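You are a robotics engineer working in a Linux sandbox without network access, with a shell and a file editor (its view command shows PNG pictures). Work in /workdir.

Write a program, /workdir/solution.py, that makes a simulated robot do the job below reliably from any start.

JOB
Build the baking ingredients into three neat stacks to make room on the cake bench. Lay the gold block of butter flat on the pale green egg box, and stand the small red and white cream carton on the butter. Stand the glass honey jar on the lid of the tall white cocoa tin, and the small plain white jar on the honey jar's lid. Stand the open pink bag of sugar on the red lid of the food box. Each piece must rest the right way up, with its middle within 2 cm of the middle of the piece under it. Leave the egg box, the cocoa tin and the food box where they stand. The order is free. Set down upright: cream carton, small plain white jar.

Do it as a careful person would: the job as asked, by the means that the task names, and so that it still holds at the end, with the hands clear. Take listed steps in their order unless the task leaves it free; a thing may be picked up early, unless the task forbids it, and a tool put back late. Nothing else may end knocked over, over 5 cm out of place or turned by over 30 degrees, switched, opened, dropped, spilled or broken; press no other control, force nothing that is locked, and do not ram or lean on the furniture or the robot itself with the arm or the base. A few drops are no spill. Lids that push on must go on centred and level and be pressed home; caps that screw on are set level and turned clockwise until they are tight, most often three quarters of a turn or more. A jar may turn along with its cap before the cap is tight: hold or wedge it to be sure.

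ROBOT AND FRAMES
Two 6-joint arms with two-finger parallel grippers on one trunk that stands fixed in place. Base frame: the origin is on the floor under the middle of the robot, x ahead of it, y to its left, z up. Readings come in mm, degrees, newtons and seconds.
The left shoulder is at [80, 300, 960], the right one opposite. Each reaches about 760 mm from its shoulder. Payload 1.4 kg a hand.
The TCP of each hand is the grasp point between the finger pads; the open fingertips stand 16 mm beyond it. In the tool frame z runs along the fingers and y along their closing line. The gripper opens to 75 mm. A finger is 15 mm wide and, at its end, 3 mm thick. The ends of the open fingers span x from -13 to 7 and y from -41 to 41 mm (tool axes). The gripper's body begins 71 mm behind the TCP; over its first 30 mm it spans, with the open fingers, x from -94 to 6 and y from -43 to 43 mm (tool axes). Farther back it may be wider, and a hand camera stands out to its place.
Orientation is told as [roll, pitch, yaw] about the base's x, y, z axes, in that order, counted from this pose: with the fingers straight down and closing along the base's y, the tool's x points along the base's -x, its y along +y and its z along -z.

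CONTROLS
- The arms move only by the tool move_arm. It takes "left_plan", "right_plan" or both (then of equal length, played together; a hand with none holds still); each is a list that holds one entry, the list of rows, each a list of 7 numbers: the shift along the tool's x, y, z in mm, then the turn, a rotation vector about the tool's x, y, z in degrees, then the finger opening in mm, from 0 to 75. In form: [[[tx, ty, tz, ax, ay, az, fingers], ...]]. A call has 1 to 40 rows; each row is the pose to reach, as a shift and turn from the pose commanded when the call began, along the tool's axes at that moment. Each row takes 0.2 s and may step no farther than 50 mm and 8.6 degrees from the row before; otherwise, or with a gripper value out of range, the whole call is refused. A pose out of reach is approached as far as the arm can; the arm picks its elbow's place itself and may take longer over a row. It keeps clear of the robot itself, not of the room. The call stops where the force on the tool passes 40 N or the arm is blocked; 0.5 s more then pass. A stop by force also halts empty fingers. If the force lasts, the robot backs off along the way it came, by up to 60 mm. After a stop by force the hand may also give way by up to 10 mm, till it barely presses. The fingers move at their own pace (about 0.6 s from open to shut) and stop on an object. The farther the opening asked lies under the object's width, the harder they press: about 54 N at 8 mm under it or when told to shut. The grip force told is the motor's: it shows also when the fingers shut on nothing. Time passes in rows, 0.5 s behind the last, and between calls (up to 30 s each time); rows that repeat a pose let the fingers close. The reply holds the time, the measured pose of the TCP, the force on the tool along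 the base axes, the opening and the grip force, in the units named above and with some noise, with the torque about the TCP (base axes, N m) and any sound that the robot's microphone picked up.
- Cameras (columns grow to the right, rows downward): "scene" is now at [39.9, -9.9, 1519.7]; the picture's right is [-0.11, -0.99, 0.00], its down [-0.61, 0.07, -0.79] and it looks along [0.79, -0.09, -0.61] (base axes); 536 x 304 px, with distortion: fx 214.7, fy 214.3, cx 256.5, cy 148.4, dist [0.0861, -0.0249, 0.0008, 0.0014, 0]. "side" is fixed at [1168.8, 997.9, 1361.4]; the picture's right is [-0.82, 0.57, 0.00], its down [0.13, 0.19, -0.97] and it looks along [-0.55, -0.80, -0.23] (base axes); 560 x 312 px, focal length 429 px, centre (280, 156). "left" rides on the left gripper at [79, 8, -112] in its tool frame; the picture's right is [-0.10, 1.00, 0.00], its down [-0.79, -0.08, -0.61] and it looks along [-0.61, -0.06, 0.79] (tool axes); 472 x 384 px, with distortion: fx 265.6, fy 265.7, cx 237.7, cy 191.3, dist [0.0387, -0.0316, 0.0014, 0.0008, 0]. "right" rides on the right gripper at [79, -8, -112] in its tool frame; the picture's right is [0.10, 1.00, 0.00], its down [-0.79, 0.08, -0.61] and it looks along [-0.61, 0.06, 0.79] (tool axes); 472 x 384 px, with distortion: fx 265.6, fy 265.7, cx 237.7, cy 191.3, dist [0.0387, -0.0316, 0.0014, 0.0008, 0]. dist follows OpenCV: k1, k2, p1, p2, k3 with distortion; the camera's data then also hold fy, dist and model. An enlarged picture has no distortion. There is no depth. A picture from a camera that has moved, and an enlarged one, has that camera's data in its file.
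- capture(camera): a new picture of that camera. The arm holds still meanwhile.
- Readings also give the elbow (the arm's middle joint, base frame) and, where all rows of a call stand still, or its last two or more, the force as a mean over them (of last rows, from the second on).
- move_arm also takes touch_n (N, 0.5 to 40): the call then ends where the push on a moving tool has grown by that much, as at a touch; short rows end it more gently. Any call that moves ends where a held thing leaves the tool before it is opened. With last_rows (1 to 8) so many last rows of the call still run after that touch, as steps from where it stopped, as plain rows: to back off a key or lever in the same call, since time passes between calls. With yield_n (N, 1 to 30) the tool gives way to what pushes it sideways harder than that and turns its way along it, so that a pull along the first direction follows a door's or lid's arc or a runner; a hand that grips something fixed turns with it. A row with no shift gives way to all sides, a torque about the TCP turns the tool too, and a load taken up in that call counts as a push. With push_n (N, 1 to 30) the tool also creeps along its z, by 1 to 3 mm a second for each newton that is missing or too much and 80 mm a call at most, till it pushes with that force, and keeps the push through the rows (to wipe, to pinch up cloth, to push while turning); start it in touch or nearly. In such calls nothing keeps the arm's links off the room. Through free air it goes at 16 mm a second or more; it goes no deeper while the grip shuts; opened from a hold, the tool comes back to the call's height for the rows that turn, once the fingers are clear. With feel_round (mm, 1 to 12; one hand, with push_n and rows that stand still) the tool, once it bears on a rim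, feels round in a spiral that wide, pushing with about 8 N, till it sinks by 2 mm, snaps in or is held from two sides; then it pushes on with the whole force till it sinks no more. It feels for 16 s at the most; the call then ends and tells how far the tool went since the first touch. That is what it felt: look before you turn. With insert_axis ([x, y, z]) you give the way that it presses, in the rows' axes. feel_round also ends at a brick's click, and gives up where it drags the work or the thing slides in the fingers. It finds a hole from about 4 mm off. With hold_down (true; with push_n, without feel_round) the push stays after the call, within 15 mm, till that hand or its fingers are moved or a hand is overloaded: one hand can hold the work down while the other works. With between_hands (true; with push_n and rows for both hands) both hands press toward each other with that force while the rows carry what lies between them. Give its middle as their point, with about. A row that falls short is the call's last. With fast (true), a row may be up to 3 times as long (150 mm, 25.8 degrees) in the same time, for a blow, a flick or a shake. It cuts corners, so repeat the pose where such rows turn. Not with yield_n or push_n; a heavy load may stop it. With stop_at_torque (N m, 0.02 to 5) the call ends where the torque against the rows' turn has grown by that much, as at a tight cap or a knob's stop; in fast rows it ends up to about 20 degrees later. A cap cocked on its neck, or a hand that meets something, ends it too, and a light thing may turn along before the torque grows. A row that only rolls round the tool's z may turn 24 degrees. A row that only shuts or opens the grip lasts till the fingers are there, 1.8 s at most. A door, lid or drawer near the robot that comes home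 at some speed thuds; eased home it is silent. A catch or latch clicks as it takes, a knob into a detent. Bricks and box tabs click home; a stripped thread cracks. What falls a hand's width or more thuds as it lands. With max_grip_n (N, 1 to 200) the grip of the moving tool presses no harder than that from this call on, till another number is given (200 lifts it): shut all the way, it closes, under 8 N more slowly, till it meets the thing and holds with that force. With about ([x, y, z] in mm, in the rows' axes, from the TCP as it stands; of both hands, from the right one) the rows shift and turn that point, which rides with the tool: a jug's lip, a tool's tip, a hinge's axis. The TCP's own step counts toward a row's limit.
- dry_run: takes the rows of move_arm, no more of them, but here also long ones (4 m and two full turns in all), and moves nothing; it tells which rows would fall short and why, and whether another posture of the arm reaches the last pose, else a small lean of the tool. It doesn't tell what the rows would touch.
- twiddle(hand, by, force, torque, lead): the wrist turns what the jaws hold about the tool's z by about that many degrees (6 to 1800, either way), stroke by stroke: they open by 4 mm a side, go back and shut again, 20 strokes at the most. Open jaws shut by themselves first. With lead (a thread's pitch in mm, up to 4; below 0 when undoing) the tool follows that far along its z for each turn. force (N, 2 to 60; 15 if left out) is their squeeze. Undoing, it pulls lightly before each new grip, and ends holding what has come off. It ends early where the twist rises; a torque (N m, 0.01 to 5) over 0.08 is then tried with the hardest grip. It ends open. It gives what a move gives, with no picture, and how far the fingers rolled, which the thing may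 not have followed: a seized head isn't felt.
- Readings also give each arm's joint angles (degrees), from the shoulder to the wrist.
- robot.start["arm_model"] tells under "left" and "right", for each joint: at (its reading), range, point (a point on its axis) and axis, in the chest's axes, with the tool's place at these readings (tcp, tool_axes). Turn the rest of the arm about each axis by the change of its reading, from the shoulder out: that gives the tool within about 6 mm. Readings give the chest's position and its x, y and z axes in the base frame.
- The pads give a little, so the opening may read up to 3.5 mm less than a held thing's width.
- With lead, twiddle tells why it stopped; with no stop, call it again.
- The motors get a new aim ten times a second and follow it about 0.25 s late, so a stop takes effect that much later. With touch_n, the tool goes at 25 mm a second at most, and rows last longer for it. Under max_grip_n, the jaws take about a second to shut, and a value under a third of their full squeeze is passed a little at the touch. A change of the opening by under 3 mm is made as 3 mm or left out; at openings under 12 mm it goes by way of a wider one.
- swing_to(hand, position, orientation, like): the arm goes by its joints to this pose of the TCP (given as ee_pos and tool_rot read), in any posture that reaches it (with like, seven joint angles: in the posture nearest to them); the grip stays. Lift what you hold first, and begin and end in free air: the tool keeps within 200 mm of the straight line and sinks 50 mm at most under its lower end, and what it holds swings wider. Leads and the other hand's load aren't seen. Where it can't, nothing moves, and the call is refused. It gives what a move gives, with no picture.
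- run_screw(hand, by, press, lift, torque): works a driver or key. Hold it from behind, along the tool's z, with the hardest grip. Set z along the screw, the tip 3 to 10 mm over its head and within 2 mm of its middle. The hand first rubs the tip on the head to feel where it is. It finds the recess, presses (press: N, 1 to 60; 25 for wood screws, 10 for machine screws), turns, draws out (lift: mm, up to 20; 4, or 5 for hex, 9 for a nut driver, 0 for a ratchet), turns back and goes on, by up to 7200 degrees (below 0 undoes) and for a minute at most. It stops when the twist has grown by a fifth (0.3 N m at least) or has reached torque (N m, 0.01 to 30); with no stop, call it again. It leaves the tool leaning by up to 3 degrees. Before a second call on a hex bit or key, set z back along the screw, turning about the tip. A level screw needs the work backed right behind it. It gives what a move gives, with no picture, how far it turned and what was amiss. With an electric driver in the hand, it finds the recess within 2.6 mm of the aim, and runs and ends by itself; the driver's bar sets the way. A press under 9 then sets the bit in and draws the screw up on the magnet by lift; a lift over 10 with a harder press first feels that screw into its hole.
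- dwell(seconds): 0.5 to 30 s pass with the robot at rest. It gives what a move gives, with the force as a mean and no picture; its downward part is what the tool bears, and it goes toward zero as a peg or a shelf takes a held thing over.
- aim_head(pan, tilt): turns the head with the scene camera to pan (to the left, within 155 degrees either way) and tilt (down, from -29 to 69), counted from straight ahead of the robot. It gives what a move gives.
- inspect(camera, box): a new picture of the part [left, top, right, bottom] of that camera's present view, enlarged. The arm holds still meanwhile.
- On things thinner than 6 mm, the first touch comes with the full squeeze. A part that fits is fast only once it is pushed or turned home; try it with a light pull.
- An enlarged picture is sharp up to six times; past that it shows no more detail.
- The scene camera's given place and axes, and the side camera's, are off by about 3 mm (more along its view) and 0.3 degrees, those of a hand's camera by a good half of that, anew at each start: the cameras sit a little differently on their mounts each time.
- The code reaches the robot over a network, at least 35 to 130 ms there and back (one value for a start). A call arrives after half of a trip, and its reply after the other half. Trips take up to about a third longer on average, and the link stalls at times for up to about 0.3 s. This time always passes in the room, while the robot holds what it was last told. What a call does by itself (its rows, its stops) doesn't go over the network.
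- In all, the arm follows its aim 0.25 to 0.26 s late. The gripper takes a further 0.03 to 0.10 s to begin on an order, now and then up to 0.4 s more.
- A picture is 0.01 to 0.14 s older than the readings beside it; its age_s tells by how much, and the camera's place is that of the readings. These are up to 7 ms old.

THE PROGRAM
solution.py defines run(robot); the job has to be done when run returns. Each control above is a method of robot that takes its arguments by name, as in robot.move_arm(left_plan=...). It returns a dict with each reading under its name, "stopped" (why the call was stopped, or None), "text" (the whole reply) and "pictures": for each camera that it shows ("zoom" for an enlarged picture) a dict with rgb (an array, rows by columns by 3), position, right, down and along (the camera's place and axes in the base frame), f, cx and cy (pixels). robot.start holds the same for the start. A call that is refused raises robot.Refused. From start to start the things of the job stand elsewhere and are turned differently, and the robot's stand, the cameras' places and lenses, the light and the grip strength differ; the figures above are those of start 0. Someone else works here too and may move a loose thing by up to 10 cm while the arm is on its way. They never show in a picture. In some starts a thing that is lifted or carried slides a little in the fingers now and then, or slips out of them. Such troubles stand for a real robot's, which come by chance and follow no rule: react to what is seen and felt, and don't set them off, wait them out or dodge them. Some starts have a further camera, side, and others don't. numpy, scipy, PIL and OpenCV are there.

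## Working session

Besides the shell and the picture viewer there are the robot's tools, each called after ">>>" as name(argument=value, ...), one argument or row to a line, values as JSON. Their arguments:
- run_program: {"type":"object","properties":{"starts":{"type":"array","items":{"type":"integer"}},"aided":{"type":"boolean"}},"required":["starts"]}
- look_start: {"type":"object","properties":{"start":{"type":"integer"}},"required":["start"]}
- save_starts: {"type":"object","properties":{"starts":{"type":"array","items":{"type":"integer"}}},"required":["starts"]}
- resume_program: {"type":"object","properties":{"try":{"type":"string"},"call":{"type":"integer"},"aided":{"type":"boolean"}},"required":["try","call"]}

Start 0 reads:
time_s: 0.0
left_ee_pos: [305.7, 299.6, 884.8]
left_tool_rot: [0.2, -0.1, -0.6]
left_wrist_force: [0.5, 0.7, -1.1]
left_ft_torque: [0.01, 0.01, 0.0]
left_opening: 75.0
left_grasp_force: 0.0
left_joint angles: [0.3, 7.8, 0.0, 118.4, 53.7, 90.2, -0.3]
left_elbow: [116.1, 300.0, 1222.1]
right_ee_pos: [397.4, -303.0, 884.3]
right_tool_rot: [-0.4, -0.1, 0.0]
right_wrist_force: [-1.1, -0.6, -0.1]
right_ft_torque: [-0.01, -0.01, -0.01]
right_opening: 75.0
right_grasp_force: 0.0
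right_joint angles: [-0.3, 26.7, 0.0, 93.4, 59.8, 90.4, -0.3]
right_elbow: [199.1, -301.0, 1196.0]
chest position: [-0.1, 0.0, 960.1]
chest axes: [[1.0, 0.0, 0.0], [0.0, 1.0, 0.0], [0.0, 0.0, 1.0]]
head pan, tilt: [-6.6, 37.8]
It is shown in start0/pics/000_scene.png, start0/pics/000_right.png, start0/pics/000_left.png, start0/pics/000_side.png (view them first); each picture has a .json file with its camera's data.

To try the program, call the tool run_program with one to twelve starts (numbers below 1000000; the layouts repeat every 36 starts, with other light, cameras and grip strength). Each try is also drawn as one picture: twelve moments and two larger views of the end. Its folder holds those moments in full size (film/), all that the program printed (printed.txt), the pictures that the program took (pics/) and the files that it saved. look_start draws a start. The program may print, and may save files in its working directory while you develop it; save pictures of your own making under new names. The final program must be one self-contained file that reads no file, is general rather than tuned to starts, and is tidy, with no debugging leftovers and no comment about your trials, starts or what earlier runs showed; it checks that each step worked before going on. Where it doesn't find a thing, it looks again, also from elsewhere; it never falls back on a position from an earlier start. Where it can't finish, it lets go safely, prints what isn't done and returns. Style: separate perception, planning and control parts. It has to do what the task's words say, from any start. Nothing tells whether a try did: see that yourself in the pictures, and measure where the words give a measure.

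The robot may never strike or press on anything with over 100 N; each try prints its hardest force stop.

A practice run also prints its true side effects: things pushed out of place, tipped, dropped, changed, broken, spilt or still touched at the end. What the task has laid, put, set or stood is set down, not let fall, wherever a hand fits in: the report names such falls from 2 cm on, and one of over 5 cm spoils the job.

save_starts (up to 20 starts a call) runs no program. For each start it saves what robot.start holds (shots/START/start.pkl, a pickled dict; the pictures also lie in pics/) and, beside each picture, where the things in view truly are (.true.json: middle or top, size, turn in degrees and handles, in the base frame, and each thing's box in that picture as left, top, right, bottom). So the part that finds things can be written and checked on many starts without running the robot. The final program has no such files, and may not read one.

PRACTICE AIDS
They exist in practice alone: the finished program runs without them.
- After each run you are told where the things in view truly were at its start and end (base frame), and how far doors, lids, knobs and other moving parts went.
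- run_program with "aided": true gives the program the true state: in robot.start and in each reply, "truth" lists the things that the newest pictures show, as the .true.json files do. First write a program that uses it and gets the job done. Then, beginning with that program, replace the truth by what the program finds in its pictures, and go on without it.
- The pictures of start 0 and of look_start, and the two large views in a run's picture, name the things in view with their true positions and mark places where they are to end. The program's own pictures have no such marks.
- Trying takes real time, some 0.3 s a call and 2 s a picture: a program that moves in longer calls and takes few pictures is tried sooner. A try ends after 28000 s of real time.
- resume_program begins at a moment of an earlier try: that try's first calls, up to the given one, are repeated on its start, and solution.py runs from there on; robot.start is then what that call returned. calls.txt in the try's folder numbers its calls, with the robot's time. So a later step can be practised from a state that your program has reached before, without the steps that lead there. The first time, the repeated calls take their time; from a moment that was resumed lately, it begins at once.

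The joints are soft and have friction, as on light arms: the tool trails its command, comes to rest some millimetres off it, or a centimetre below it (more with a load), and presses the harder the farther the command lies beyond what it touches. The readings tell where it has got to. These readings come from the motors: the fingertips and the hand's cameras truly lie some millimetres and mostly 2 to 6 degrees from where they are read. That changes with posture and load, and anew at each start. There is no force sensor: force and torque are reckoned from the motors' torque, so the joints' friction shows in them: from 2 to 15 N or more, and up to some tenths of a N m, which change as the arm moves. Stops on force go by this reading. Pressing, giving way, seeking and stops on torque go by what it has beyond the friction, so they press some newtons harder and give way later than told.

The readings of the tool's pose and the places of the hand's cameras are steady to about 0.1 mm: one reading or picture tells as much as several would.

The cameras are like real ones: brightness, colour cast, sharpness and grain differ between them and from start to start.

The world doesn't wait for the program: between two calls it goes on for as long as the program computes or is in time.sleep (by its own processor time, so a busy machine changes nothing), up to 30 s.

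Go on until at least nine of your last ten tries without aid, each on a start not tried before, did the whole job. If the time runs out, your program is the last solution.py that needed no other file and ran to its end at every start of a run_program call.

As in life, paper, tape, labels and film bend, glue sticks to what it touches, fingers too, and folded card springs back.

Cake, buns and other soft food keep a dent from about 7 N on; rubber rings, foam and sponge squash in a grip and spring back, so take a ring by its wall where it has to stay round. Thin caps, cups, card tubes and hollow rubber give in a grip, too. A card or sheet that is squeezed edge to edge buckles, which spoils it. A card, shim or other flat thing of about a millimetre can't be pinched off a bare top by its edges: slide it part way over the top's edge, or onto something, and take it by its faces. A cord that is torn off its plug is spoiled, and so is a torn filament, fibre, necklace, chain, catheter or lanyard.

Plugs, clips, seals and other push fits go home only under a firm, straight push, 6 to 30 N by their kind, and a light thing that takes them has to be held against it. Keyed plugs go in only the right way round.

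```bash
cd /workdir; ls -laR . | head -50; cat start0/pics/*.json; nproc; free -g; python3 -c "import cv2, scipy, numpy, sys; print(cv2.__version__, scipy.__version__, numpy.__version__, sys.version)"; pip list 2>/dev/null
```

```text
.:
total 16
drwxr-xr-x  4 agent agent 4096 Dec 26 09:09 .
drwxr-xr-x 22 root  root  4096 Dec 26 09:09 ..
drwxr-xr-x  2 agent agent 4096 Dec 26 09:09 pics
drwxr-xr-x  3 agent agent 4096 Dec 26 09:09 start0

./pics:
total 8
drwxr-xr-x 2 agent agent 4096 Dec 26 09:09 .
drwxr-xr-x 4 agent agent 4096 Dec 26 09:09 ..

./start0:
total 12
drwxr-xr-x 3 agent agent 4096 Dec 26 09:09 .
drwxr-xr-x 4 agent agent 4096 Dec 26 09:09 ..
drwxr-xr-x 2 agent agent 4096 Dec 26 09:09 pics

./start0/pics:
total 964
drwxr-xr-x 2 agent agent   4096 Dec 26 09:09 .
drwxr-xr-x 3 agent agent   4096 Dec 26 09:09 ..
-rw-r--r-- 1 agent agent    273 Jan  1  1970 000_left.json
-rw-r--r-- 1 agent agent 205317 Jan  1  1970 000_left.png
-rw-r--r-- 1 agent agent    274 Jan  1  1970 000_right.json
-rw-r--r-- 1 agent agent 224720 Jan  1  1970 000_right.png
-rw-r--r-- 1 agent agent    273 Jan  1  1970 000_scene.json
-rw-r--r-- 1 agent agent 259435 Jan  1  1970 000_scene.png
-rw-r--r-- 1 agent agent    196 Jan  1  1970 000_side.json
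-rw-r--r-- 1 agent agent 265900 Jan  1  1970 000_side.png
{"position": [226.3, 307.4, 997.5], "right": [0.1058, 0.9944, 0.0033], "down": [0.7845, -0.0855, 0.6142], "along": [0.611, -0.0624, -0.7891], "f": 265.6, "cx": 237.7, "cy": 191.3, "fy": 265.7, "dist": [0.0387, -0.0316, 0.0014, 0.0008, 0], "model": "radial", "age_s": 0.039}{"position": [317.5, -310.6, 996.6], "right": [-0.0996, 0.995, -0.0078], "down": [0.7854, 0.0834, 0.6134], "along": [0.6109, 0.0549, -0.7898], "f": 265.6, "cx": 237.7, "cy": 191.3, "fy": 265.7, "dist": [0.0387, -0.0316, 0.0014, 0.0008, 0], "model": "radial", "age_s": 0.023}{"position": [39.9, -9.9, 1519.7], "right": [-0.1145, -0.9934, 0.0], "down": [-0.6082, 0.0701, -0.7907], "along": [0.7855, -0.0906, -0.6122], "f": 214.7, "cx": 256.5, "cy": 148.4, "fy": 214.3, "dist": [0.0861, -0.0249, 0.0008, 0.0014, 0], "model": "radial", "age_s": 0.054}{"position": [1168.8, 997.9, 1361.4], "right": [-0.8243, 0.5661, 0.0], "down": [0.1285, 0.187, -0.9739], "along": [-0.5514, -0.8028, -0.2269], "f": 428.6, "cx": 280.0, "cy": 156.0, "age_s": 0.104}2
               total        used        free      shared  buff/cache   available
Mem:               3           0           3           0           0           3
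Swap:              0           0           0
4.12.0 1.16.1 2.3.5 3.13.15 (main, Aug  5 2026, 12:25:43) [GCC 15.3.0]
```

View /workdir/start0/pics/000_scene.png

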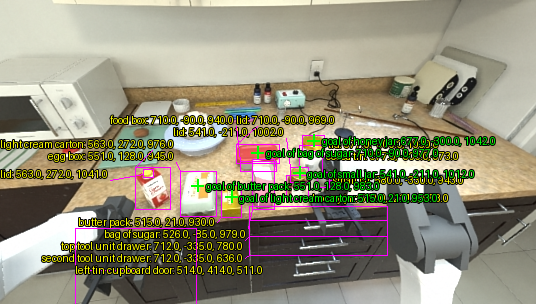

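View /workdir/start0/pics/000_right.png

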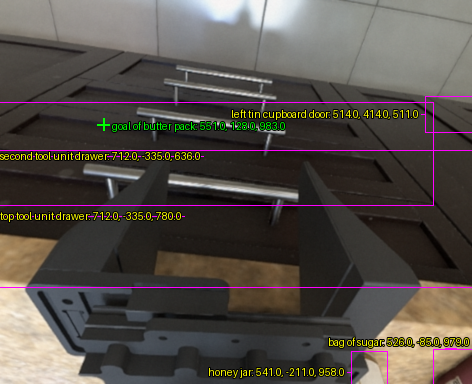

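View /workdir/start0/pics/000_left.png

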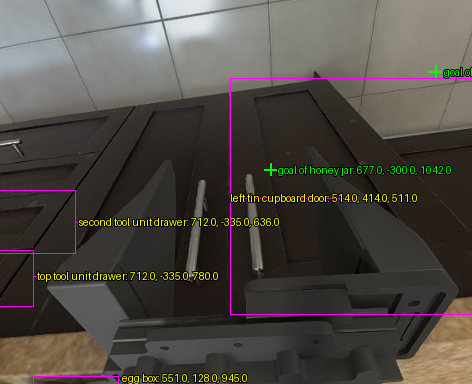

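View /workdir/start0/pics/000_side.png

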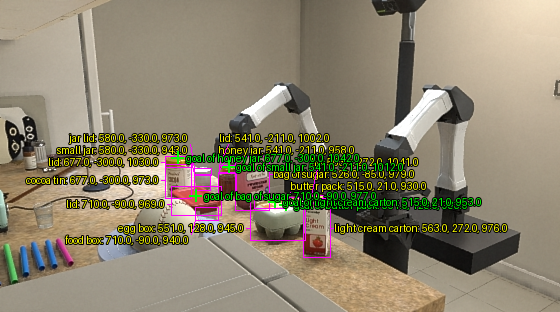

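>>> save_starts(
  starts=[0,1,2,3,4,5,6,7,8,9,10,11],
)

```text
shots/0: start.pkl, pics/000_scene.true.json, pics/000_right.true.json, pics/000_left.true.json, pics/000_side.true.json
shots/1: start.pkl, pics/000_scene.true.json, pics/000_right.true.json, pics/000_left.true.json, pics/000_side.true.json
shots/2: start.pkl, pics/000_scene.true.json, pics/000_right.true.json, pics/000_left.true.json, pics/000_side.true.json
shots/3: start.pkl, pics/000_scene.true.json, pics/000_right.true.json, pics/000_left.true.json, pics/000_side.true.json
shots/4: start.pkl, pics/000_scene.true.json, pics/000_right.true.json, pics/000_left.true.json, pics/000_side.true.json
shots/5: start.pkl, pics/000_scene.true.json, pics/000_right.true.json, pics/000_left.true.json, pics/000_side.true.json
shots/6: start.pkl, pics/000_scene.true.json, pics/000_right.true.json, pics/000_left.true.json, pics/000_side.true.json
shots/7: start.pkl, pics/000_scene.true.json, pics/000_right.true.json, pics/000_left.true.json, pics/000_side.true.json
shots/8: start.pkl, pics/000_scene.true.json, pics/000_right.true.json, pics/000_left.true.json, pics/000_side.true.json
shots/9: start.pkl, pics/000_scene.true.json, pics/000_right.true.json, pics/000_left.true.json, pics/000_side.true.json
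shots/10: start.pkl, pics/000_scene.true.json, pics/000_right.true.json, pics/000_left.true.json, pics/000_side.true.json
shots/11: start.pkl, pics/000_scene.true.json, pics/000_right.true.json, pics/000_left.true.json, pics/000_side.true.json
```

```bash
cd /workdir; ls -R shots/0 shots/1; cat shots/0/pics/000_scene.true.json; echo; python3 -c "
import pickle
d=pickle.load(open('shots/0/start.pkl','rb'))
for k,v in d.items():
    if k=='pictures':
        for c,p in v.items(): print(c,{a:(b if a!='rgb' else b.shape) for a,b in p.items()})
    else: print(k,repr(v))
"
```

```text
shots/0:
pics
start.pkl

shots/0/pics:
000_left.json
000_left.png
000_left.true.json
000_right.json
000_right.png
000_right.true.json
000_scene.json
000_scene.png
000_scene.true.json
000_side.json
000_side.png
000_side.true.json

shots/1:
pics
start.pkl

shots/1/pics:
000_left.json
000_left.png
000_left.true.json
000_right.json
000_right.png
000_right.true.json
000_scene.json
000_scene.png
000_scene.true.json
000_side.json
000_side.png
000_side.true.json
{"time_s": 0.0, "things": [{"name": "butter pack", "centre": [515.0, 21.0, 930.0], "size": [100.0, 62.0, 40.0], "yaw": 0.0, "tilt": 0, "foot_top_z": [910.0, 950.0], "box": [221, 185, 241, 217]}, {"name": "egg box", "centre": [551.0, 128.0, 945.0], "size": [156.0, 106.0, 70.0], "yaw": 0.0, "tilt": 0, "foot_top_z": [910.0, 980.0], "box": [180, 171, 216, 216]}, {"name": "light cream carton", "centre": [563.0, 272.0, 976.0], "size": [57.0, 57.0, 133.0], "yaw": 133.0, "tilt": 0, "foot_top_z": [910.0, 1043.0], "box": [135, 167, 170, 209]}, {"name": "honey jar", "centre": [541.0, -211.0, 958.0], "size": [70.0, 70.0, 96.0], "yaw": -40.0, "tilt": 0, "foot_top_z": [910.0, 1006.0], "box": [286, 175, 308, 199]}, {"name": "lid", "centre": [677.0, -300.0, 1030.0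], "size": [86.0, 86.0, 18.0], "yaw": 132.0, "tilt": 0, "foot_top_z": [1021.0, 1039.0], "box": [302, 135, 324, 151]}, {"name": "small jar", "centre": [580.0, -330.0, 943.0], "size": [52.0, 51.0, 67.0], "yaw": -90.0, "tilt": 0, "foot_top_z": [910.0, 977.0], "box": [317, 172, 329, 187]}, {"name": "lid", "centre": [541.0, -211.0, 1002.0], "size": [60.0, 59.0, 14.0], "yaw": -40.0, "tilt": 0, "foot_top_z": [995.0, 1009.0], "box": [290, 167, 308, 182]}, {"name": "bag of sugar", "centre": [526.0, -85.0, 979.0], "size": [91.0, 64.0, 138.0], "yaw": 0.0, "tilt": 0, "foot_top_z": [910.0, 1048.0], "box": [252, 159, 274, 209]}, {"name": "lid", "centre": [710.0, -90.0, 969.0], "size": [170.0, 98.0, 17.0], "yaw": -90.0, "tilt": 0, "foot_top_z": [961.0, 978.0], "box": [236, 144, 279, 163]}, {"name": "jar lid", "centre": [580.0, -330.0, 973.0], "size": [58.0, 58.0, 12.0], "yaw": -90.0, "tilt": 0, "foot_top_z": [967.0, 980.0]}, {"name": "cocoa tin", "centre": [677.0, -300.0, 973.0], "size": [78.0, 78.0, 126.0], "yaw": 132.0, "tilt": 0, "foot_top_z": [910.0, 1036.0], "box": [299, 145, 322, 172]}, {"name": "lid", "centre": [563.0, 272.0, 1041.0], "size": [27.0, 27.0, 11.0], "yaw": 133.0, "tilt": 0, "foot_top_z": [1035.0, 1046.0], "box": [143, 169, 153, 177]}, {"name": "top tool unit drawer", "centre": [712.0, -335.0, 780.0], "handles": [[467.0, -335.0, 798.0]], "moves": "slides", "axis": [-1.0, 0.0, 0.0], "now": 0.0, "shut_open": [0.0, 475.0], "box": [249, 206, 387, 236]}, {"name": "food box", "centre": [710.0, -90.0, 940.0], "size": [162.0, 90.0, 61.0], "yaw": -90.0, "tilt": 0, "foot_top_z": [910.0, 971.0], "box": [240, 161, 276, 171]}, {"name": "second tool unit drawer", "centre": [712.0, -335.0, 636.0], "handles": [[467.0, -335.0, 654.0]], "moves": "slides", "axis": [-1.0, 0.0, 0.0], "now":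 0.0, "shut_open": [0.0, 475.0], "box": [249, 220, 387, 255]}, {"name": "left tin cupboard door", "centre": [514.0, 414.0, 511.0], "handles": [[467.0, 301.0, 748.0]], "moves": "turns", "axis": [0.0, 0.0, -1.0], "pivot": [505.0, 562.0, 510.0], "now": 0.0, "shut_open": [0.0, 108.0], "box": [75, 228, 196, 310]}]}
stopped None
text 'time_s: 0.0\nleft_ee_pos: [305.7, 299.6, 884.8]\nleft_tool_rot: [0.2, -0.1, -0.6]\nleft_wrist_force: [0.5, 0.7, -1.1]\nleft_ft_torque: [0.01, 0.01, 0.0]\nleft_opening: 75.0\nleft_grasp_force: 0.0\nleft_joint angles: [0.3, 7.8, 0.0, 118.4, 53.7, 90.2, -0.3]\nleft_elbow: [116.1, 300.0, 1222.1]\nright_ee_pos: [397.4, -303.0, 884.3]\nright_tool_rot: [-0.4, -0.1, 0.0]\nright_wrist_force: [-1.1, -0.6, -0.1]\nright_ft_torque: [-0.01, -0.01, -0.01]\nright_opening: 75.0\nright_grasp_force: 0.0\nright_joint angles: [-0.3, 26.7, 0.0, 93.4, 59.8, 90.4, -0.3]\nright_elbow: [199.1, -301.0, 1196.0]\nchest position: [-0.1, 0.0, 960.1]\nchest axes: [[1.0, 0.0, 0.0], [0.0, 1.0, 0.0], [0.0, 0.0, 1.0]]\nhead pan, tilt: [-6.6, 37.8]'
time_s 0.0
left_ee_pos [305.7, 299.6, 884.8]
left_tool_rot [0.2, -0.1, -0.6]
left_wrist_force [0.5, 0.7, -1.1]
left_ft_torque [0.01, 0.01, 0.0]
left_opening 75.0
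left_grasp_force 0.0
left_joint angles [0.3, 7.8, 0.0, 118.4, 53.7, 90.2, -0.3]
left_elbow [116.1, 300.0, 1222.1]
right_ee_pos [397.4, -303.0, 884.3]
right_tool_rot [-0.4, -0.1, 0.0]
right_wrist_force [-1.1, -0.6, -0.1]
right_ft_torque [-0.01, -0.01, -0.01]
right_opening 75.0
right_grasp_force 0.0
right_joint angles [-0.3, 26.7, 0.0, 93.4, 59.8, 90.4, -0.3]
right_elbow [199.1, -301.0, 1196.0]
chest position [-0.1, 0.0, 960.1]
chest axes [[1.0, 0.0, 0.0], [0.0, 1.0, 0.0], [0.0, 0.0, 1.0]]
head pan, tilt [-6.6, 37.8]
scene {'position': array([  39.9,   -9.9, 1519.7]), 'right': array([-0.1145, -0.9934,  0.    ]), 'down': array([-0.6082,  0.0701, -0.7907]), 'along': array([ 0.7855, -0.0906, -0.6122]), 'f': 214.7, 'cx': 256.5, 'cy': 148.4, 'fy': 214.3, 'dist': array([ 0.0861, -0.0249,  0.0008,  0.0014,  0.    ]), 'model': 'radial', 'age_s': 0.054, 'rgb': (304, 536, 3)}
right {'position': array([ 317.5, -310.6,  996.6]), 'right': array([-0.0996,  0.995 , -0.0078]), 'down': array([0.7854, 0.0834, 0.6134]), 'along': array([ 0.6109,  0.0549, -0.7898]), 'f': 265.6, 'cx': 237.7, 'cy': 191.3, 'fy': 265.7, 'dist': array([ 0.0387, -0.0316,  0.0014,  0.0008,  0.    ]), 'model': 'radial', 'age_s': 0.023, 'rgb': (384, 472, 3)}
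left {'position': array([226.3, 307.4, 997.5]), 'right': array([0.1058, 0.9944, 0.0033]), 'down': array([ 0.7845, -0.0855,  0.6142]), 'along': array([ 0.611 , -0.0624, -0.7891]), 'f': 265.6, 'cx': 237.7, 'cy': 191.3, 'fy': 265.7, 'dist': array([ 0.0387, -0.0316,  0.0014,  0.0008,  0.    ]), 'model': 'radial', 'age_s': 0.039, 'rgb': (384, 472, 3)}
side {'position': array([1168.8,  997.9, 1361.4]), 'right': array([-0.8243,  0.5661,  0.    ]), 'down': array([ 0.1285,  0.187 , -0.9739]), 'along': array([-0.5514, -0.8028, -0.2269]), 'f': 428.6, 'cx': 280.0, 'cy': 156.0, 'age_s': 0.104, 'rgb': (312, 560, 3)}
arm_model {'left': {'at': [0.3, 7.84, 0.0, 118.36, 53.66, 90.2, -0.28], 'range': [[-148.0, 173.0], [-88.0, 118.0], [0.0, 0.0], [2.0, 175.0], [-88.0, 88.0], [2.0, 178.0], [-118.0, 118.0]], 'point': [[60.0, 300.0, -40.9], [80.0, 299.9, 0.0], [80.0, 299.9, 0.0], [116.0, 299.7, 261.5], [349.2, 298.5, 165.3], [388.9, 298.3, 91.4], [349.4, 298.6, 56.0]], 'axis': [[0.0, 0.0, -1.0], [0.0052, 1.0, 0.0], [0.0, 0.0, 0.0], [0.0052, 1.0, 0.0], [0.0052, 1.0, 0.0], [1.0, -0.0052, 0.0025], [-0.0026, -0.0034, 1.0]], 'slides': [False, False, False, False, False, False, False], 'tcp': [305.8, 299.5, -75.2], 'tool_axes': [[-0.9999, 0.01, -0.0025], [0.01, 0.9999, 0.0035], [0.0026, 0.0034, -1.0]]}, 'right': {'at': [-0.26, 26.73, 0.0, 93.39, 59.76, 90.4, -0.3], 'range': [[-148.0, 173.0], [-88.0, 118.0], [0.0, 0.0], [2.0, 175.0], [-88.0, 88.0], [2.0, 178.0], [-118.0, 118.0]], 'point': [[60.0, -300.0, -40.9], [80.0, -300.1, 0.0], [80.0, -300.1, 0.0], [198.7, -300.6, 235.8], [440.8, -301.7, 164.7], [480.4, -301.9, 90.8], [441.0, -302.0, 55.4]], 'axis': [[0.0, 0.0, 1.0], [0.0045, 1.0, 0.0], [0.0, 0.0, 0.0], [0.0045, 1.0, 0.0], [0.0045, 1.0, 0.0], [-1.0, 0.0045, -0.0021], [0.0021, -0.0071, -1.0]], 'slides':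 [False, False, False, False, False, False, False], 'tcp': [397.3, -302.9, -75.6], 'tool_axes': [[-1.0, -0.0008, -0.0021], [-0.0008, 1.0, -0.0071], [0.0021, -0.0071, -1.0]]}}
```

```bash
cd /workdir; mkdir -p dev tmp; cat > dev/mont.py <<'E'
import sys, cv2, numpy as np
def mont(files,out,cols=2,scale=1.0):
    ims=[cv2.imread(f) for f in files]
    ims=[cv2.resize(i,None,fx=scale,fy=scale,interpolation=cv2.INTER_CUBIC) for i in ims]
    h=max(i.shape[0] for i in ims); w=max(i.shape[1] for i in ims)
    rows=(len(ims)+cols-1)//cols
    M=np.zeros((rows*h,cols*w,3),np.uint8)
    for k,i in enumerate(ims):
        r,c=divmod(k,cols); M[r*h:r*h+i.shape[0],c*w:c*w+i.shape[1]]=i
        cv2.putText(M,'/'.join(files[k].split('/')[-3:]),(c*w+3,r*h+12),0,0.4,(0,255,255),1)
    cv2.imwrite(out,M)
if __name__=='__main__':
    mont(sys.argv[4:],sys.argv[1],int(sys.argv[2]),float(sys.argv[3]))
E
python3 dev/mont.py tmp/m.png 3 1 shots/{0..11}/pics/000_scene.png
python3 - <<'E'
import json,pickle
for s in range(12):
    t=json.load(open(f'/workdir/shots/{s}/pics/000_scene.true.json'))['things']
    d=pickle.load(open(f'/workdir/shots/{s}/start.pkl','rb'))
    print(s, d['left_ee_pos'],d['right_ee_pos'],d['chest position'],d['head pan, tilt'],d['pictures']['scene']['position'],d['pictures']['scene']['f'],d['pictures']['scene']['rgb'].shape,list(d['pictures']))
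    for o in sorted(t,key=lambda o:o['name']):
        if 'size' in o: print('   ',o['name'],o['centre'],o['size'],o['yaw'],o['tilt'],o['foot_top_z'])
E
```

```text
0 [305.7, 299.6, 884.8] [397.4, -303.0, 884.3] [-0.1, 0.0, 960.1] [-6.6, 37.8] [  39.9   -9.9 1519.7] 214.7 (304, 536, 3) ['scene', 'right', 'left', 'side']
    bag of sugar [526.0, -85.0, 979.0] [91.0, 64.0, 138.0] 0.0 0 [910.0, 1048.0]
    butter pack [515.0, 21.0, 930.0] [100.0, 62.0, 40.0] 0.0 0 [910.0, 950.0]
    cocoa tin [677.0, -300.0, 973.0] [78.0, 78.0, 126.0] 132.0 0 [910.0, 1036.0]
    egg box [551.0, 128.0, 945.0] [156.0, 106.0, 70.0] 0.0 0 [910.0, 980.0]
    food box [710.0, -90.0, 940.0] [162.0, 90.0, 61.0] -90.0 0 [910.0, 971.0]
    honey jar [541.0, -211.0, 958.0] [70.0, 70.0, 96.0] -40.0 0 [910.0, 1006.0]
    jar lid [580.0, -330.0, 973.0] [58.0, 58.0, 12.0] -90.0 0 [967.0, 980.0]
    lid [677.0, -300.0, 1030.0] [86.0, 86.0, 18.0] 132.0 0 [1021.0, 1039.0]
    lid [541.0, -211.0, 1002.0] [60.0, 59.0, 14.0] -40.0 0 [995.0, 1009.0]
    lid [710.0, -90.0, 969.0] [170.0, 98.0, 17.0] -90.0 0 [961.0, 978.0]
    lid [563.0, 272.0, 1041.0] [27.0, 27.0, 11.0] 133.0 0 [1035.0, 1046.0]
    light cream carton [563.0, 272.0, 976.0] [57.0, 57.0, 133.0] 133.0 0 [910.0, 1043.0]
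    small jar [580.0, -330.0, 943.0] [52.0, 51.0, 67.0] -90.0 0 [910.0, 977.0]Traceback (most recent call last):
  File "<stdin>", line 5, in <module>
KeyError: 'head pan, tilt'
```

View /workdir/tmp/m.png

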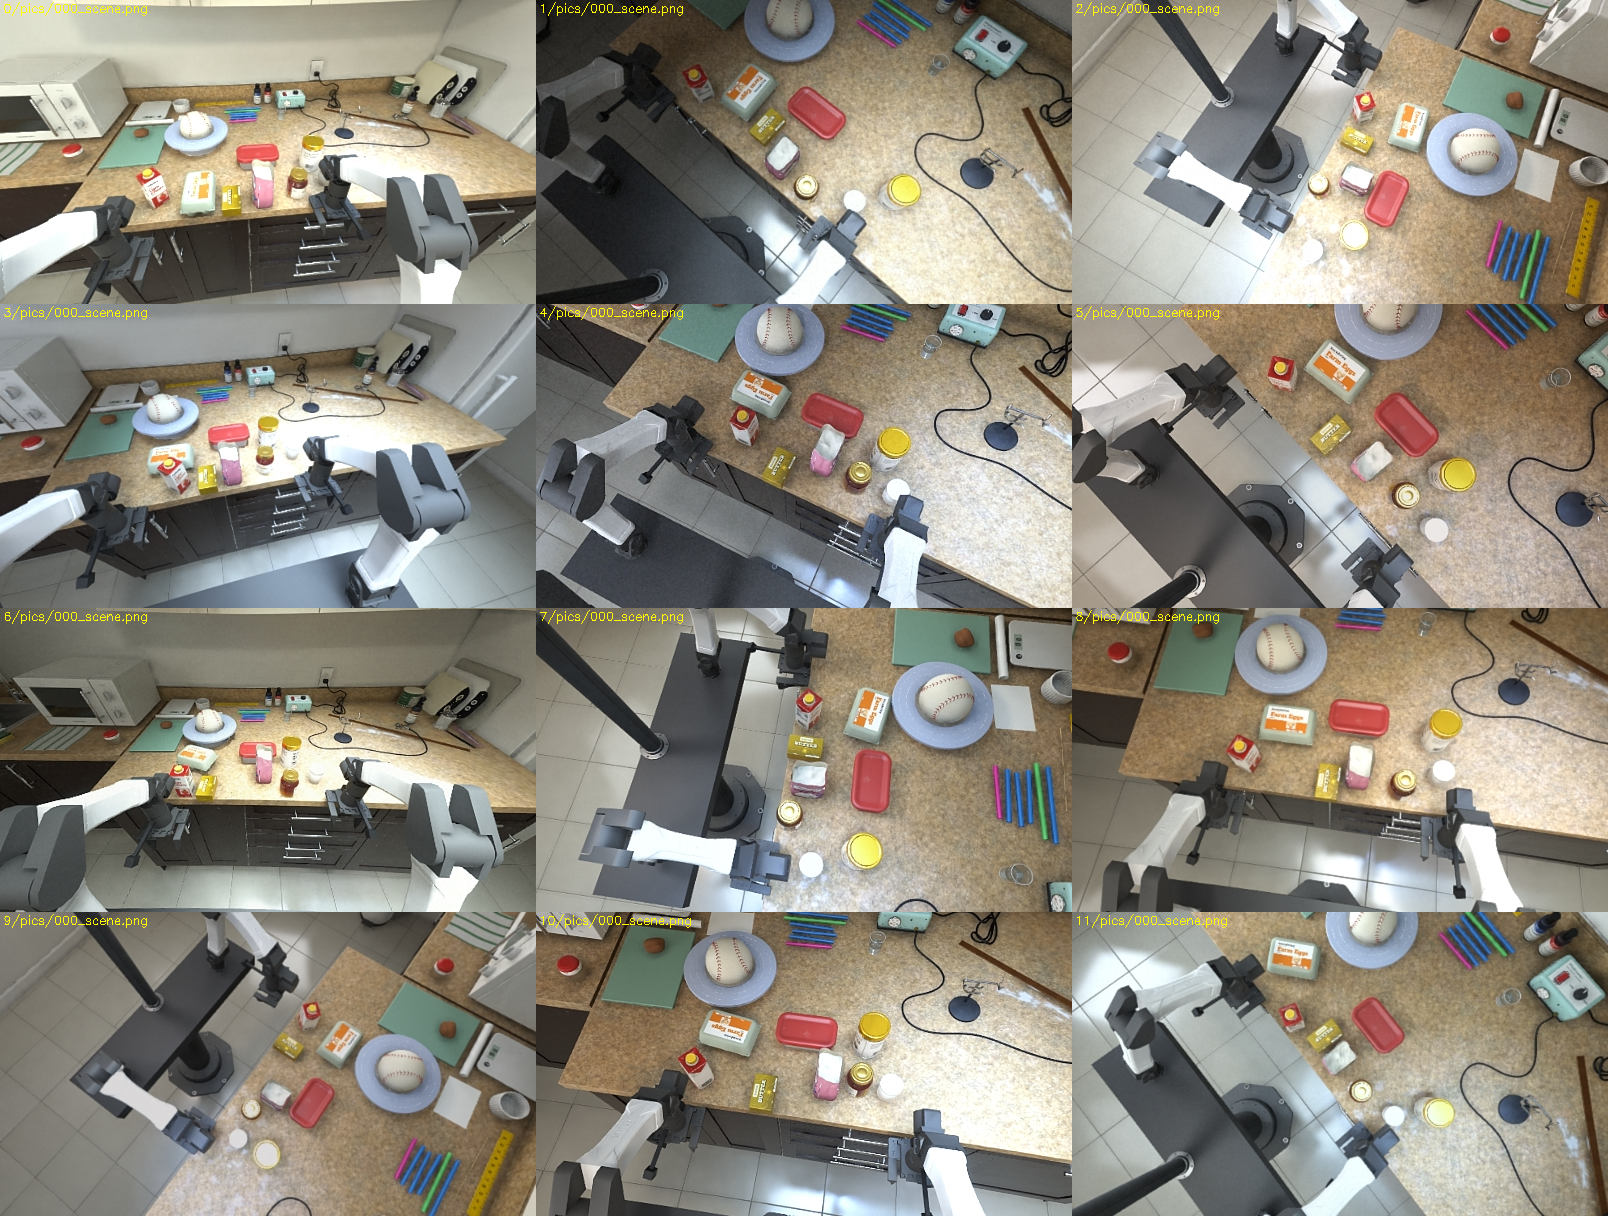

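```bash
cd /workdir; python3 - <<'E'
import json,pickle, numpy as np
for s in range(12):
    t=json.load(open(f'/workdir/shots/{s}/pics/000_scene.true.json'))['things']
    d=pickle.load(open(f'/workdir/shots/{s}/start.pkl','rb'))
    p=d['pictures']['scene']
    print(s, d['left_ee_pos'],d['right_ee_pos'],d['chest position'],d.get('head pan, tilt'),p['position'],p['along'],p['f'],p['rgb'].shape,list(d['pictures']), d['pictures']['left']['f'], d['pictures']['left']['rgb'].shape)
    if s in (1,2,3,4,5):
      for o in sorted(t,key=lambda o:o['name']):
        if 'size' in o and 'lid' not in o['name']: print('   ',o['name'],o['centre'],o['size'],o['yaw'],o['tilt'],o['foot_top_z'])
E
```

```text
0 [305.7, 299.6, 884.8] [397.4, -303.0, 884.3] [-0.1, 0.0, 960.1] [-6.6, 37.8] [  39.9   -9.9 1519.7] [ 0.7855 -0.0906 -0.6122] 214.7 (304, 536, 3) ['scene', 'right', 'left', 'side'] 265.6 (384, 472, 3)
1 [292.7, 376.2, 884.4] [306.2, -299.2, 884.0] [-0.1, -0.2, 960.0] None [ 266.6 -239.6 1977.9] [ 0.201   0.1724 -0.9643] 371.7 (304, 536, 3) ['scene', 'right', 'left', 'side'] 265.6 (384, 472, 3)
    bag of sugar [442.0, -57.0, 979.0] [91.0, 64.0, 138.0] 0.0 0 [910.0, 1048.0]
    butter pack [494.0, 47.0, 930.0] [100.0, 62.0, 40.0] 0.0 0 [910.0, 950.0]
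    cocoa tin [573.0, -355.0, 973.0] [78.0, 78.0, 126.0] 156.0 0 [910.0, 1036.0]
    egg box [538.0, 161.0, 945.0] [156.0, 106.0, 70.0] -176.0 0 [910.0, 980.0]
    food box [610.0, -40.0, 940.0] [162.0, 90.0, 61.0] -90.0 0 [910.0, 971.0]
    honey jar [424.0, -159.0, 958.0] [70.0, 70.0, 96.0] -133.0 0 [910.0, 1006.0]
    light cream carton [452.0, 273.0, 976.0] [57.0, 57.0, 133.0] -109.0 0 [910.0, 1043.0]
    small jar [480.0, -280.0, 943.0] [52.0, 51.0, 67.0] -90.0 0 [910.0, 977.0]
2 [306.6, 300.1, 885.5] [306.1, -300.4, 884.5] [-0.1, 0.0, 959.9] None [ 568.2 -300.9 1921.2] [-0.1436  0.2787 -0.9496] 306.6 (304, 536, 3) ['scene', 'right', 'left', 'side'] 265.6 (384, 472, 3)
    bag of sugar [551.0, -85.0, 979.0] [91.0, 64.0, 138.0] 0.0 0 [910.0, 1048.0]
    butter pack [494.0, 49.0, 930.0] [100.0, 62.0, 40.0] 0.0 0 [910.0, 950.0]
    cocoa tin [615.0, -240.0, 973.0] [78.0, 78.0, 126.0] 173.0 0 [910.0, 1036.0]
    egg box [630.0, 174.0, 945.0] [156.0, 106.0, 70.0] -82.0 0 [910.0, 980.0]
    food box [660.0, -90.0, 940.0] [162.0, 90.0, 61.0] -90.0 0 [910.0, 971.0]
    honey jar [454.0, -152.0, 958.0] [70.0, 70.0, 96.0] -96.0 0 [910.0, 1006.0]
    light cream carton [465.0, 150.0, 976.0] [57.0, 57.0, 133.0] -44.0 0 [910.0, 1043.0]
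    small jar [530.0, -330.0, 943.0] [52.0, 51.0, 67.0] -90.0 0 [910.0, 977.0]
3 [302.0, 302.8, 890.6] [308.0, -300.5, 884.8] [0.0, 0.0, 959.9] [-12.5, 46.4] [  32.3  -17.4 1507.1] [ 0.6733 -0.149  -0.7242] 192.2 (304, 536, 3) ['scene', 'right', 'left', 'side'] 265.6 (384, 472, 3)
    bag of sugar [479.0, -25.0, 979.0] [91.0, 64.0, 138.0] 0.0 0 [910.0, 1048.0]
    butter pack [472.0, 62.0, 930.0] [100.0, 62.0, 40.0] 0.0 0 [910.0, 950.0]
    cocoa tin [614.0, -197.0, 973.0] [78.0, 78.0, 126.0] -178.0 0 [910.0, 1036.0]
    egg box [585.0, 187.0, 945.0] [156.0, 106.0, 70.0] -91.0 0 [910.0, 980.0]
    food box [660.0, -40.0, 940.0] [162.0, 90.0, 61.0] -90.0 0 [910.0, 971.0]
    honey jar [492.0, -154.0, 958.0] [70.0, 70.0, 96.0] -124.0 0 [910.0, 1006.0]
    light cream carton [477.0, 161.0, 976.0] [57.0, 57.0, 133.0] -39.0 0 [910.0, 1043.0]
    small jar [530.0, -280.0, 943.0] [52.0, 51.0, 67.0] -90.0 0 [910.0, 977.0]
4 [305.8, 301.5, 884.8] [306.4, -302.4, 884.5] [0.0, -0.0, 960.1] None [ 129.3 -149.6 1877.6] [ 0.3412  0.1649 -0.9254] 357.8 (304, 536, 3) ['scene', 'right', 'left', 'side'] 265.6 (384, 472, 3)
    bag of sugar [494.0, -73.0, 979.0] [91.0, 64.0, 138.0] 0.0 0 [910.0, 1048.0]
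    butter pack [414.0, 31.0, 930.0] [100.0, 62.0, 40.0] 0.0 0 [910.0, 950.0]
    cocoa tin [574.0, -221.0, 973.0] [78.0, 78.0, 126.0] -166.0 0 [910.0, 1036.0]
    egg box [593.0, 184.0, 945.0] [156.0, 106.0, 70.0] 88.0 0 [910.0, 980.0]
    food box [610.0, -40.0, 940.0] [162.0, 90.0, 61.0] -90.0 0 [910.0, 971.0]
    honey jar [472.0, -175.0, 958.0] [70.0, 70.0, 96.0] 88.0 0 [910.0, 1006.0]
    light cream carton [469.0, 164.0, 976.0] [57.0, 57.0, 133.0] 1.0 0 [910.0, 1043.0]
    small jar [480.0, -280.0, 943.0] [52.0, 51.0, 67.0] -90.0 0 [910.0, 977.0]
5 [304.3, 300.5, 887.3] [303.4, -298.9, 884.3] [0.1, 0.1, 959.8] None [ 410.3  -64.2 1978.5] [ 0.0507  0.0547 -0.9972] 393.8 (304, 536, 3) ['scene', 'right', 'left', 'side'] 265.6 (384, 472, 3)
    bag of sugar [527.0, -98.0, 979.0] [91.0, 64.0, 138.0] 0.0 0 [910.0, 1048.0]
    butter pack [505.0, 24.0, 930.0] [100.0, 62.0, 40.0] 0.0 0 [910.0, 950.0]
    cocoa tin [652.0, -257.0, 973.0] [78.0, 78.0, 126.0] 19.0 0 [910.0, 1036.0]
    egg box [635.0, 135.0, 945.0] [156.0, 106.0, 70.0] -81.0 0 [910.0, 980.0]
    food box [660.0, -90.0, 940.0] [162.0, 90.0, 61.0] -90.0 0 [910.0, 971.0]
    honey jar [534.0, -218.0, 958.0] [70.0, 70.0, 96.0] 8.0 0 [910.0, 1006.0]
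    light cream carton [518.0, 219.0, 976.0] [57.0, 57.0, 133.0] 123.0 0 [910.0, 1043.0]
    small jar [530.0, -330.0, 943.0] [52.0, 51.0, 67.0] -90.0 0 [910.0, 977.0]
6 [306.7, 301.8, 884.8] [396.7, -300.7, 884.3] [0.1, 0.0, 960.0] [1.1, 41.0] [  38.3    1.6 1514.9] [ 0.7549  0.0141 -0.6557] 186.7 (304, 536, 3) ['scene', 'right', 'left', 'side'] 265.6 (384, 472, 3)
7 [306.2, 297.6, 884.4] [302.4, -299.5, 884.4] [-0.1, 0.1, 960.0] None [ 445.8 -329.4 1870.4] [-0.055   0.3352 -0.9405] 345.0 (304, 536, 3) ['scene', 'right', 'left', 'side'] 265.6 (384, 472, 3)
8 [306.3, 300.5, 884.7] [308.9, -300.5, 885.2] [0.2, 0.1, 960.0] None [ 195.4  -14.  1918.4] [ 0.328   0.0449 -0.9436] 367.6 (304, 536, 3) ['scene', 'right', 'left', 'side'] 265.6 (384, 472, 3)
9 [305.5, 298.3, 885.0] [397.0, -299.2, 884.2] [-0.1, 0.1, 959.9] None [ 641.  -208.9 1925.9] [-0.1703  0.2342 -0.9571] 281.9 (304, 536, 3) ['scene', 'right', 'left', 'side'] 265.6 (384, 472, 3)
10 [306.1, 301.1, 885.0] [306.1, -299.5, 884.6] [0.0, 0.1, 959.9] None [ 139.8  -25.7 1898.4] [ 0.4104  0.0605 -0.9099] 377.8 (304, 536, 3) ['scene', 'right', 'left', 'side'] 265.6 (384, 472, 3)
11 [398.0, 300.7, 884.3] [398.4, -299.4, 884.5] [-0.1, -0.1, 960.0] None [ 484.3  -87.8 1997.9] [ 0.0427  0.0548 -0.9976] 344.4 (304, 536, 3) ['scene', 'right', 'left', 'side'] 265.6 (384, 472, 3)
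```

>>> save_starts(
  starts=[12,13,14,15,16,17,18,19,20,21,22,23],
)

```text
shots/12: start.pkl, pics/000_scene.true.json, pics/000_right.true.json, pics/000_left.true.json, pics/000_side.true.json
shots/13: start.pkl, pics/000_scene.true.json, pics/000_right.true.json, pics/000_left.true.json, pics/000_side.true.json
shots/14: start.pkl, pics/000_scene.true.json, pics/000_right.true.json, pics/000_left.true.json, pics/000_side.true.json
shots/15: start.pkl, pics/000_scene.true.json, pics/000_right.true.json, pics/000_left.true.json, pics/000_side.true.json
shots/16: start.pkl, pics/000_scene.true.json, pics/000_right.true.json, pics/000_left.true.json, pics/000_side.true.json
shots/17: start.pkl, pics/000_scene.true.json, pics/000_right.true.json, pics/000_left.true.json, pics/000_side.true.json
shots/18: start.pkl, pics/000_scene.true.json, pics/000_right.true.json, pics/000_left.true.json, pics/000_side.true.json
shots/19: start.pkl, pics/000_scene.true.json, pics/000_right.true.json, pics/000_left.true.json, pics/000_side.true.json
shots/20: start.pkl, pics/000_scene.true.json, pics/000_right.true.json, pics/000_left.true.json, pics/000_side.true.json
shots/21: start.pkl, pics/000_scene.true.json, pics/000_right.true.json, pics/000_left.true.json, pics/000_side.true.json
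shots/22: start.pkl, pics/000_scene.true.json, pics/000_right.true.json, pics/000_left.true.json, pics/000_side.true.json
shots/23: start.pkl, pics/000_scene.true.json, pics/000_right.true.json, pics/000_left.true.json, pics/000_side.true.json
```

```bash
cd /workdir; python3 dev/mont.py tmp/m.png 3 1 shots/{12..23}/pics/000_scene.png; python3 - <<'E'
import json,pickle, numpy as np
names=['bag of sugar','butter pack','cocoa tin','egg box','food box','honey jar','light cream carton','small jar']
print(names)
for s in range(24):
    t={}
    for c in ['scene','side']:
        for o in json.load(open(f'/workdir/shots/{s}/pics/000_{c}.true.json'))['things']: t[o['name']]=o
    d=pickle.load(open(f'/workdir/shots/{s}/start.pkl','rb'))
    p=d['pictures']['scene']
    print(s, 'H' if 'head pan, tilt' in d else 'F', np.round(d['left_ee_pos']).astype(int),np.round(d['right_ee_pos']).astype(int), ' | '.join('%d %d %d'%(t[n]['centre'][0],t[n]['centre'][1],t[n]['yaw']) if n in t else '-' for n in names), t['egg box']['foot_top_z'], 'side' in d['pictures'])
E
```

```text
['bag of sugar', 'butter pack', 'cocoa tin', 'egg box', 'food box', 'honey jar', 'light cream carton', 'small jar']
0 H [306 300 885] [ 397 -303  884] 526 -85 0 | 515 21 0 | 677 -300 132 | 551 128 0 | 710 -90 -90 | 541 -211 -40 | 563 272 133 | 580 -330 -90 [910.0, 980.0] True
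1 F [293 376 884] [ 306 -299  884] 442 -57 0 | 494 47 0 | 573 -355 156 | 538 161 -176 | 610 -40 -90 | 424 -159 -133 | 452 273 -109 | 480 -280 -90 [910.0, 980.0] True
2 F [307 300 886] [ 306 -300  884] 551 -85 0 | 494 49 0 | 615 -240 173 | 630 174 -82 | 660 -90 -90 | 454 -152 -96 | 465 150 -44 | 530 -330 -90 [910.0, 980.0] True
3 H [302 303 891] [ 308 -300  885] 479 -25 0 | 472 62 0 | 614 -197 -178 | 585 187 -91 | 660 -40 -90 | 492 -154 -124 | 477 161 -39 | 530 -280 -90 [910.0, 980.0] True
4 F [306 302 885] [ 306 -302  884] 494 -73 0 | 414 31 0 | 574 -221 -166 | 593 184 88 | 610 -40 -90 | 472 -175 88 | 469 164 1 | 480 -280 -90 [910.0, 980.0] True
5 F [304 300 887] [ 303 -299  884] 527 -98 0 | 505 24 0 | 652 -257 19 | 635 135 -81 | 660 -90 -90 | 534 -218 8 | 518 219 123 | 530 -330 -90 [910.0, 980.0] True
6 H [307 302 885] [ 397 -301  884] 595 -16 0 | 513 207 0 | 684 -135 80 | 670 284 -109 | 710 10 -90 | 519 -114 31 | 509 289 -90 | 580 -230 -90 [910.0, 980.0] True
7 F [306 298 884] [ 302 -300  884] 444 -71 0 | 421 38 0 | 596 -232 79 | 590 164 -101 | 610 -40 -90 | 408 -165 -109 | 413 140 -122 | 480 -280 -90 [910.0, 980.0] True
8 F [306 300 885] [ 309 -300  885] 507 -56 0 | 467 22 0 | 643 -266 165 | 620 160 -90 | - | 481 -178 6 | 503 256 -19 | 530 -280 -90 [910.0, 980.0] True
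9 F [306 298 885] [ 397 -299  884] 597 -46 0 | 530 142 0 | 680 -214 -94 | 677 257 -92 | 710 10 -90 | 560 -130 -90 | 530 268 139 | - [910.0, 980.0] True
10 F [306 301 885] [ 306 -300  885] 527 -64 0 | 470 99 0 | 665 -167 -162 | 632 228 81 | - | 538 -148 172 | 497 281 48 | 530 -230 -90 [910.0, 980.0] True
11 F [398 301 884] [ 398 -299  884] 555 -49 0 | 568 35 0 | 677 -337 36 | 639 284 -47 | 710 -40 -90 | 548 -163 137 | 521 133 -106 | 580 -280 -90 [910.0, 980.0] True
12 F [308 300 885] [ 292 -376  884] 478 -60 0 | 422 48 0 | 585 -361 64 | 592 102 97 | 610 -90 -90 | 411 -228 49 | 452 212 -174 | 480 -330 -90 [910.0, 980.0] True
13 F [308 302 885] [ 307 -302  884] 481 -119 0 | 524 -29 0 | 664 -299 -119 | 612 148 178 | 660 -90 -90 | 530 -212 111 | 474 155 21 | 530 -330 -90 [910.0, 980.0] True
14 F [306 300 885] [ 306 -300  884] 500 21 0 | 470 124 0 | 648 -163 43 | 605 292 -63 | - | 519 -114 -134 | 465 230 130 | 530 -230 -90 [910.0, 980.0] True
15 H [306 300 885] [ 398 -302  885] 513 -50 0 | 595 48 0 | 693 -197 144 | 643 297 113 | 710 10 -90 | 584 -140 -95 | 508 264 44 | 580 -230 -90 [910.0, 980.0] True
16 F [306 300 885] [ 398 -301  884] 530 -32 0 | 553 75 0 | 695 -274 -15 | 683 279 157 | 710 -40 -90 | 586 -129 31 | 539 253 178 | 580 -280 -90 [910.0, 980.0] True
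17 F [309 300 886] [ 303 -298  885] 520 -85 0 | 480 108 0 | 650 -228 145 | 619 218 95 | - | 533 -180 163 | 467 208 121 | 530 -280 -90 [910.0, 980.0] True
18 H [307 302 886] [ 400 -299  886] 549 -151 0 | 554 -12 0 | 685 -320 -109 | 561 116 167 | 710 -90 -90 | 560 -230 -90 | 524 271 -10 | 580 -330 -90 [910.0, 980.0] True
19 F [298 244 884] [ 306 -300  884] 501 10 0 | 572 161 0 | 669 -152 -22 | 619 283 -174 | 660 10 -90 | 527 -114 137 | 461 291 -110 | 530 -230 -90 [910.0, 980.0] True
20 H [397 298 886] [ 397 -300  884] 572 -142 0 | 601 -57 0 | 694 -358 -85 | 699 139 103 | 710 -90 -90 | 571 -247 -11 | 533 209 -92 | 580 -330 -90 [910.0, 980.0] True
21 F [305 302 885] [ 397 -301  884] 568 18 0 | 646 143 0 | 681 -311 -175 | 651 324 -173 | 710 10 -90 | 576 -137 -120 | 509 373 -77 | 580 -230 -90 [910.0, 980.0] True
22 F [309 302 885] [ 399 -300  884] 582 -18 0 | 532 153 0 | 707 -171 -124 | 680 331 164 | 710 10 -90 | 505 -139 103 | 546 332 -172 | 580 -230 -90 [910.0, 980.0] True
23 F [308 303 885] [ 306 -300  884] 487 -39 0 | 515 76 0 | 617 -331 -79 | 592 243 52 | - | 530 -156 48 | 451 171 -108 | 530 -280 -90 [910.0, 980.0] True
```

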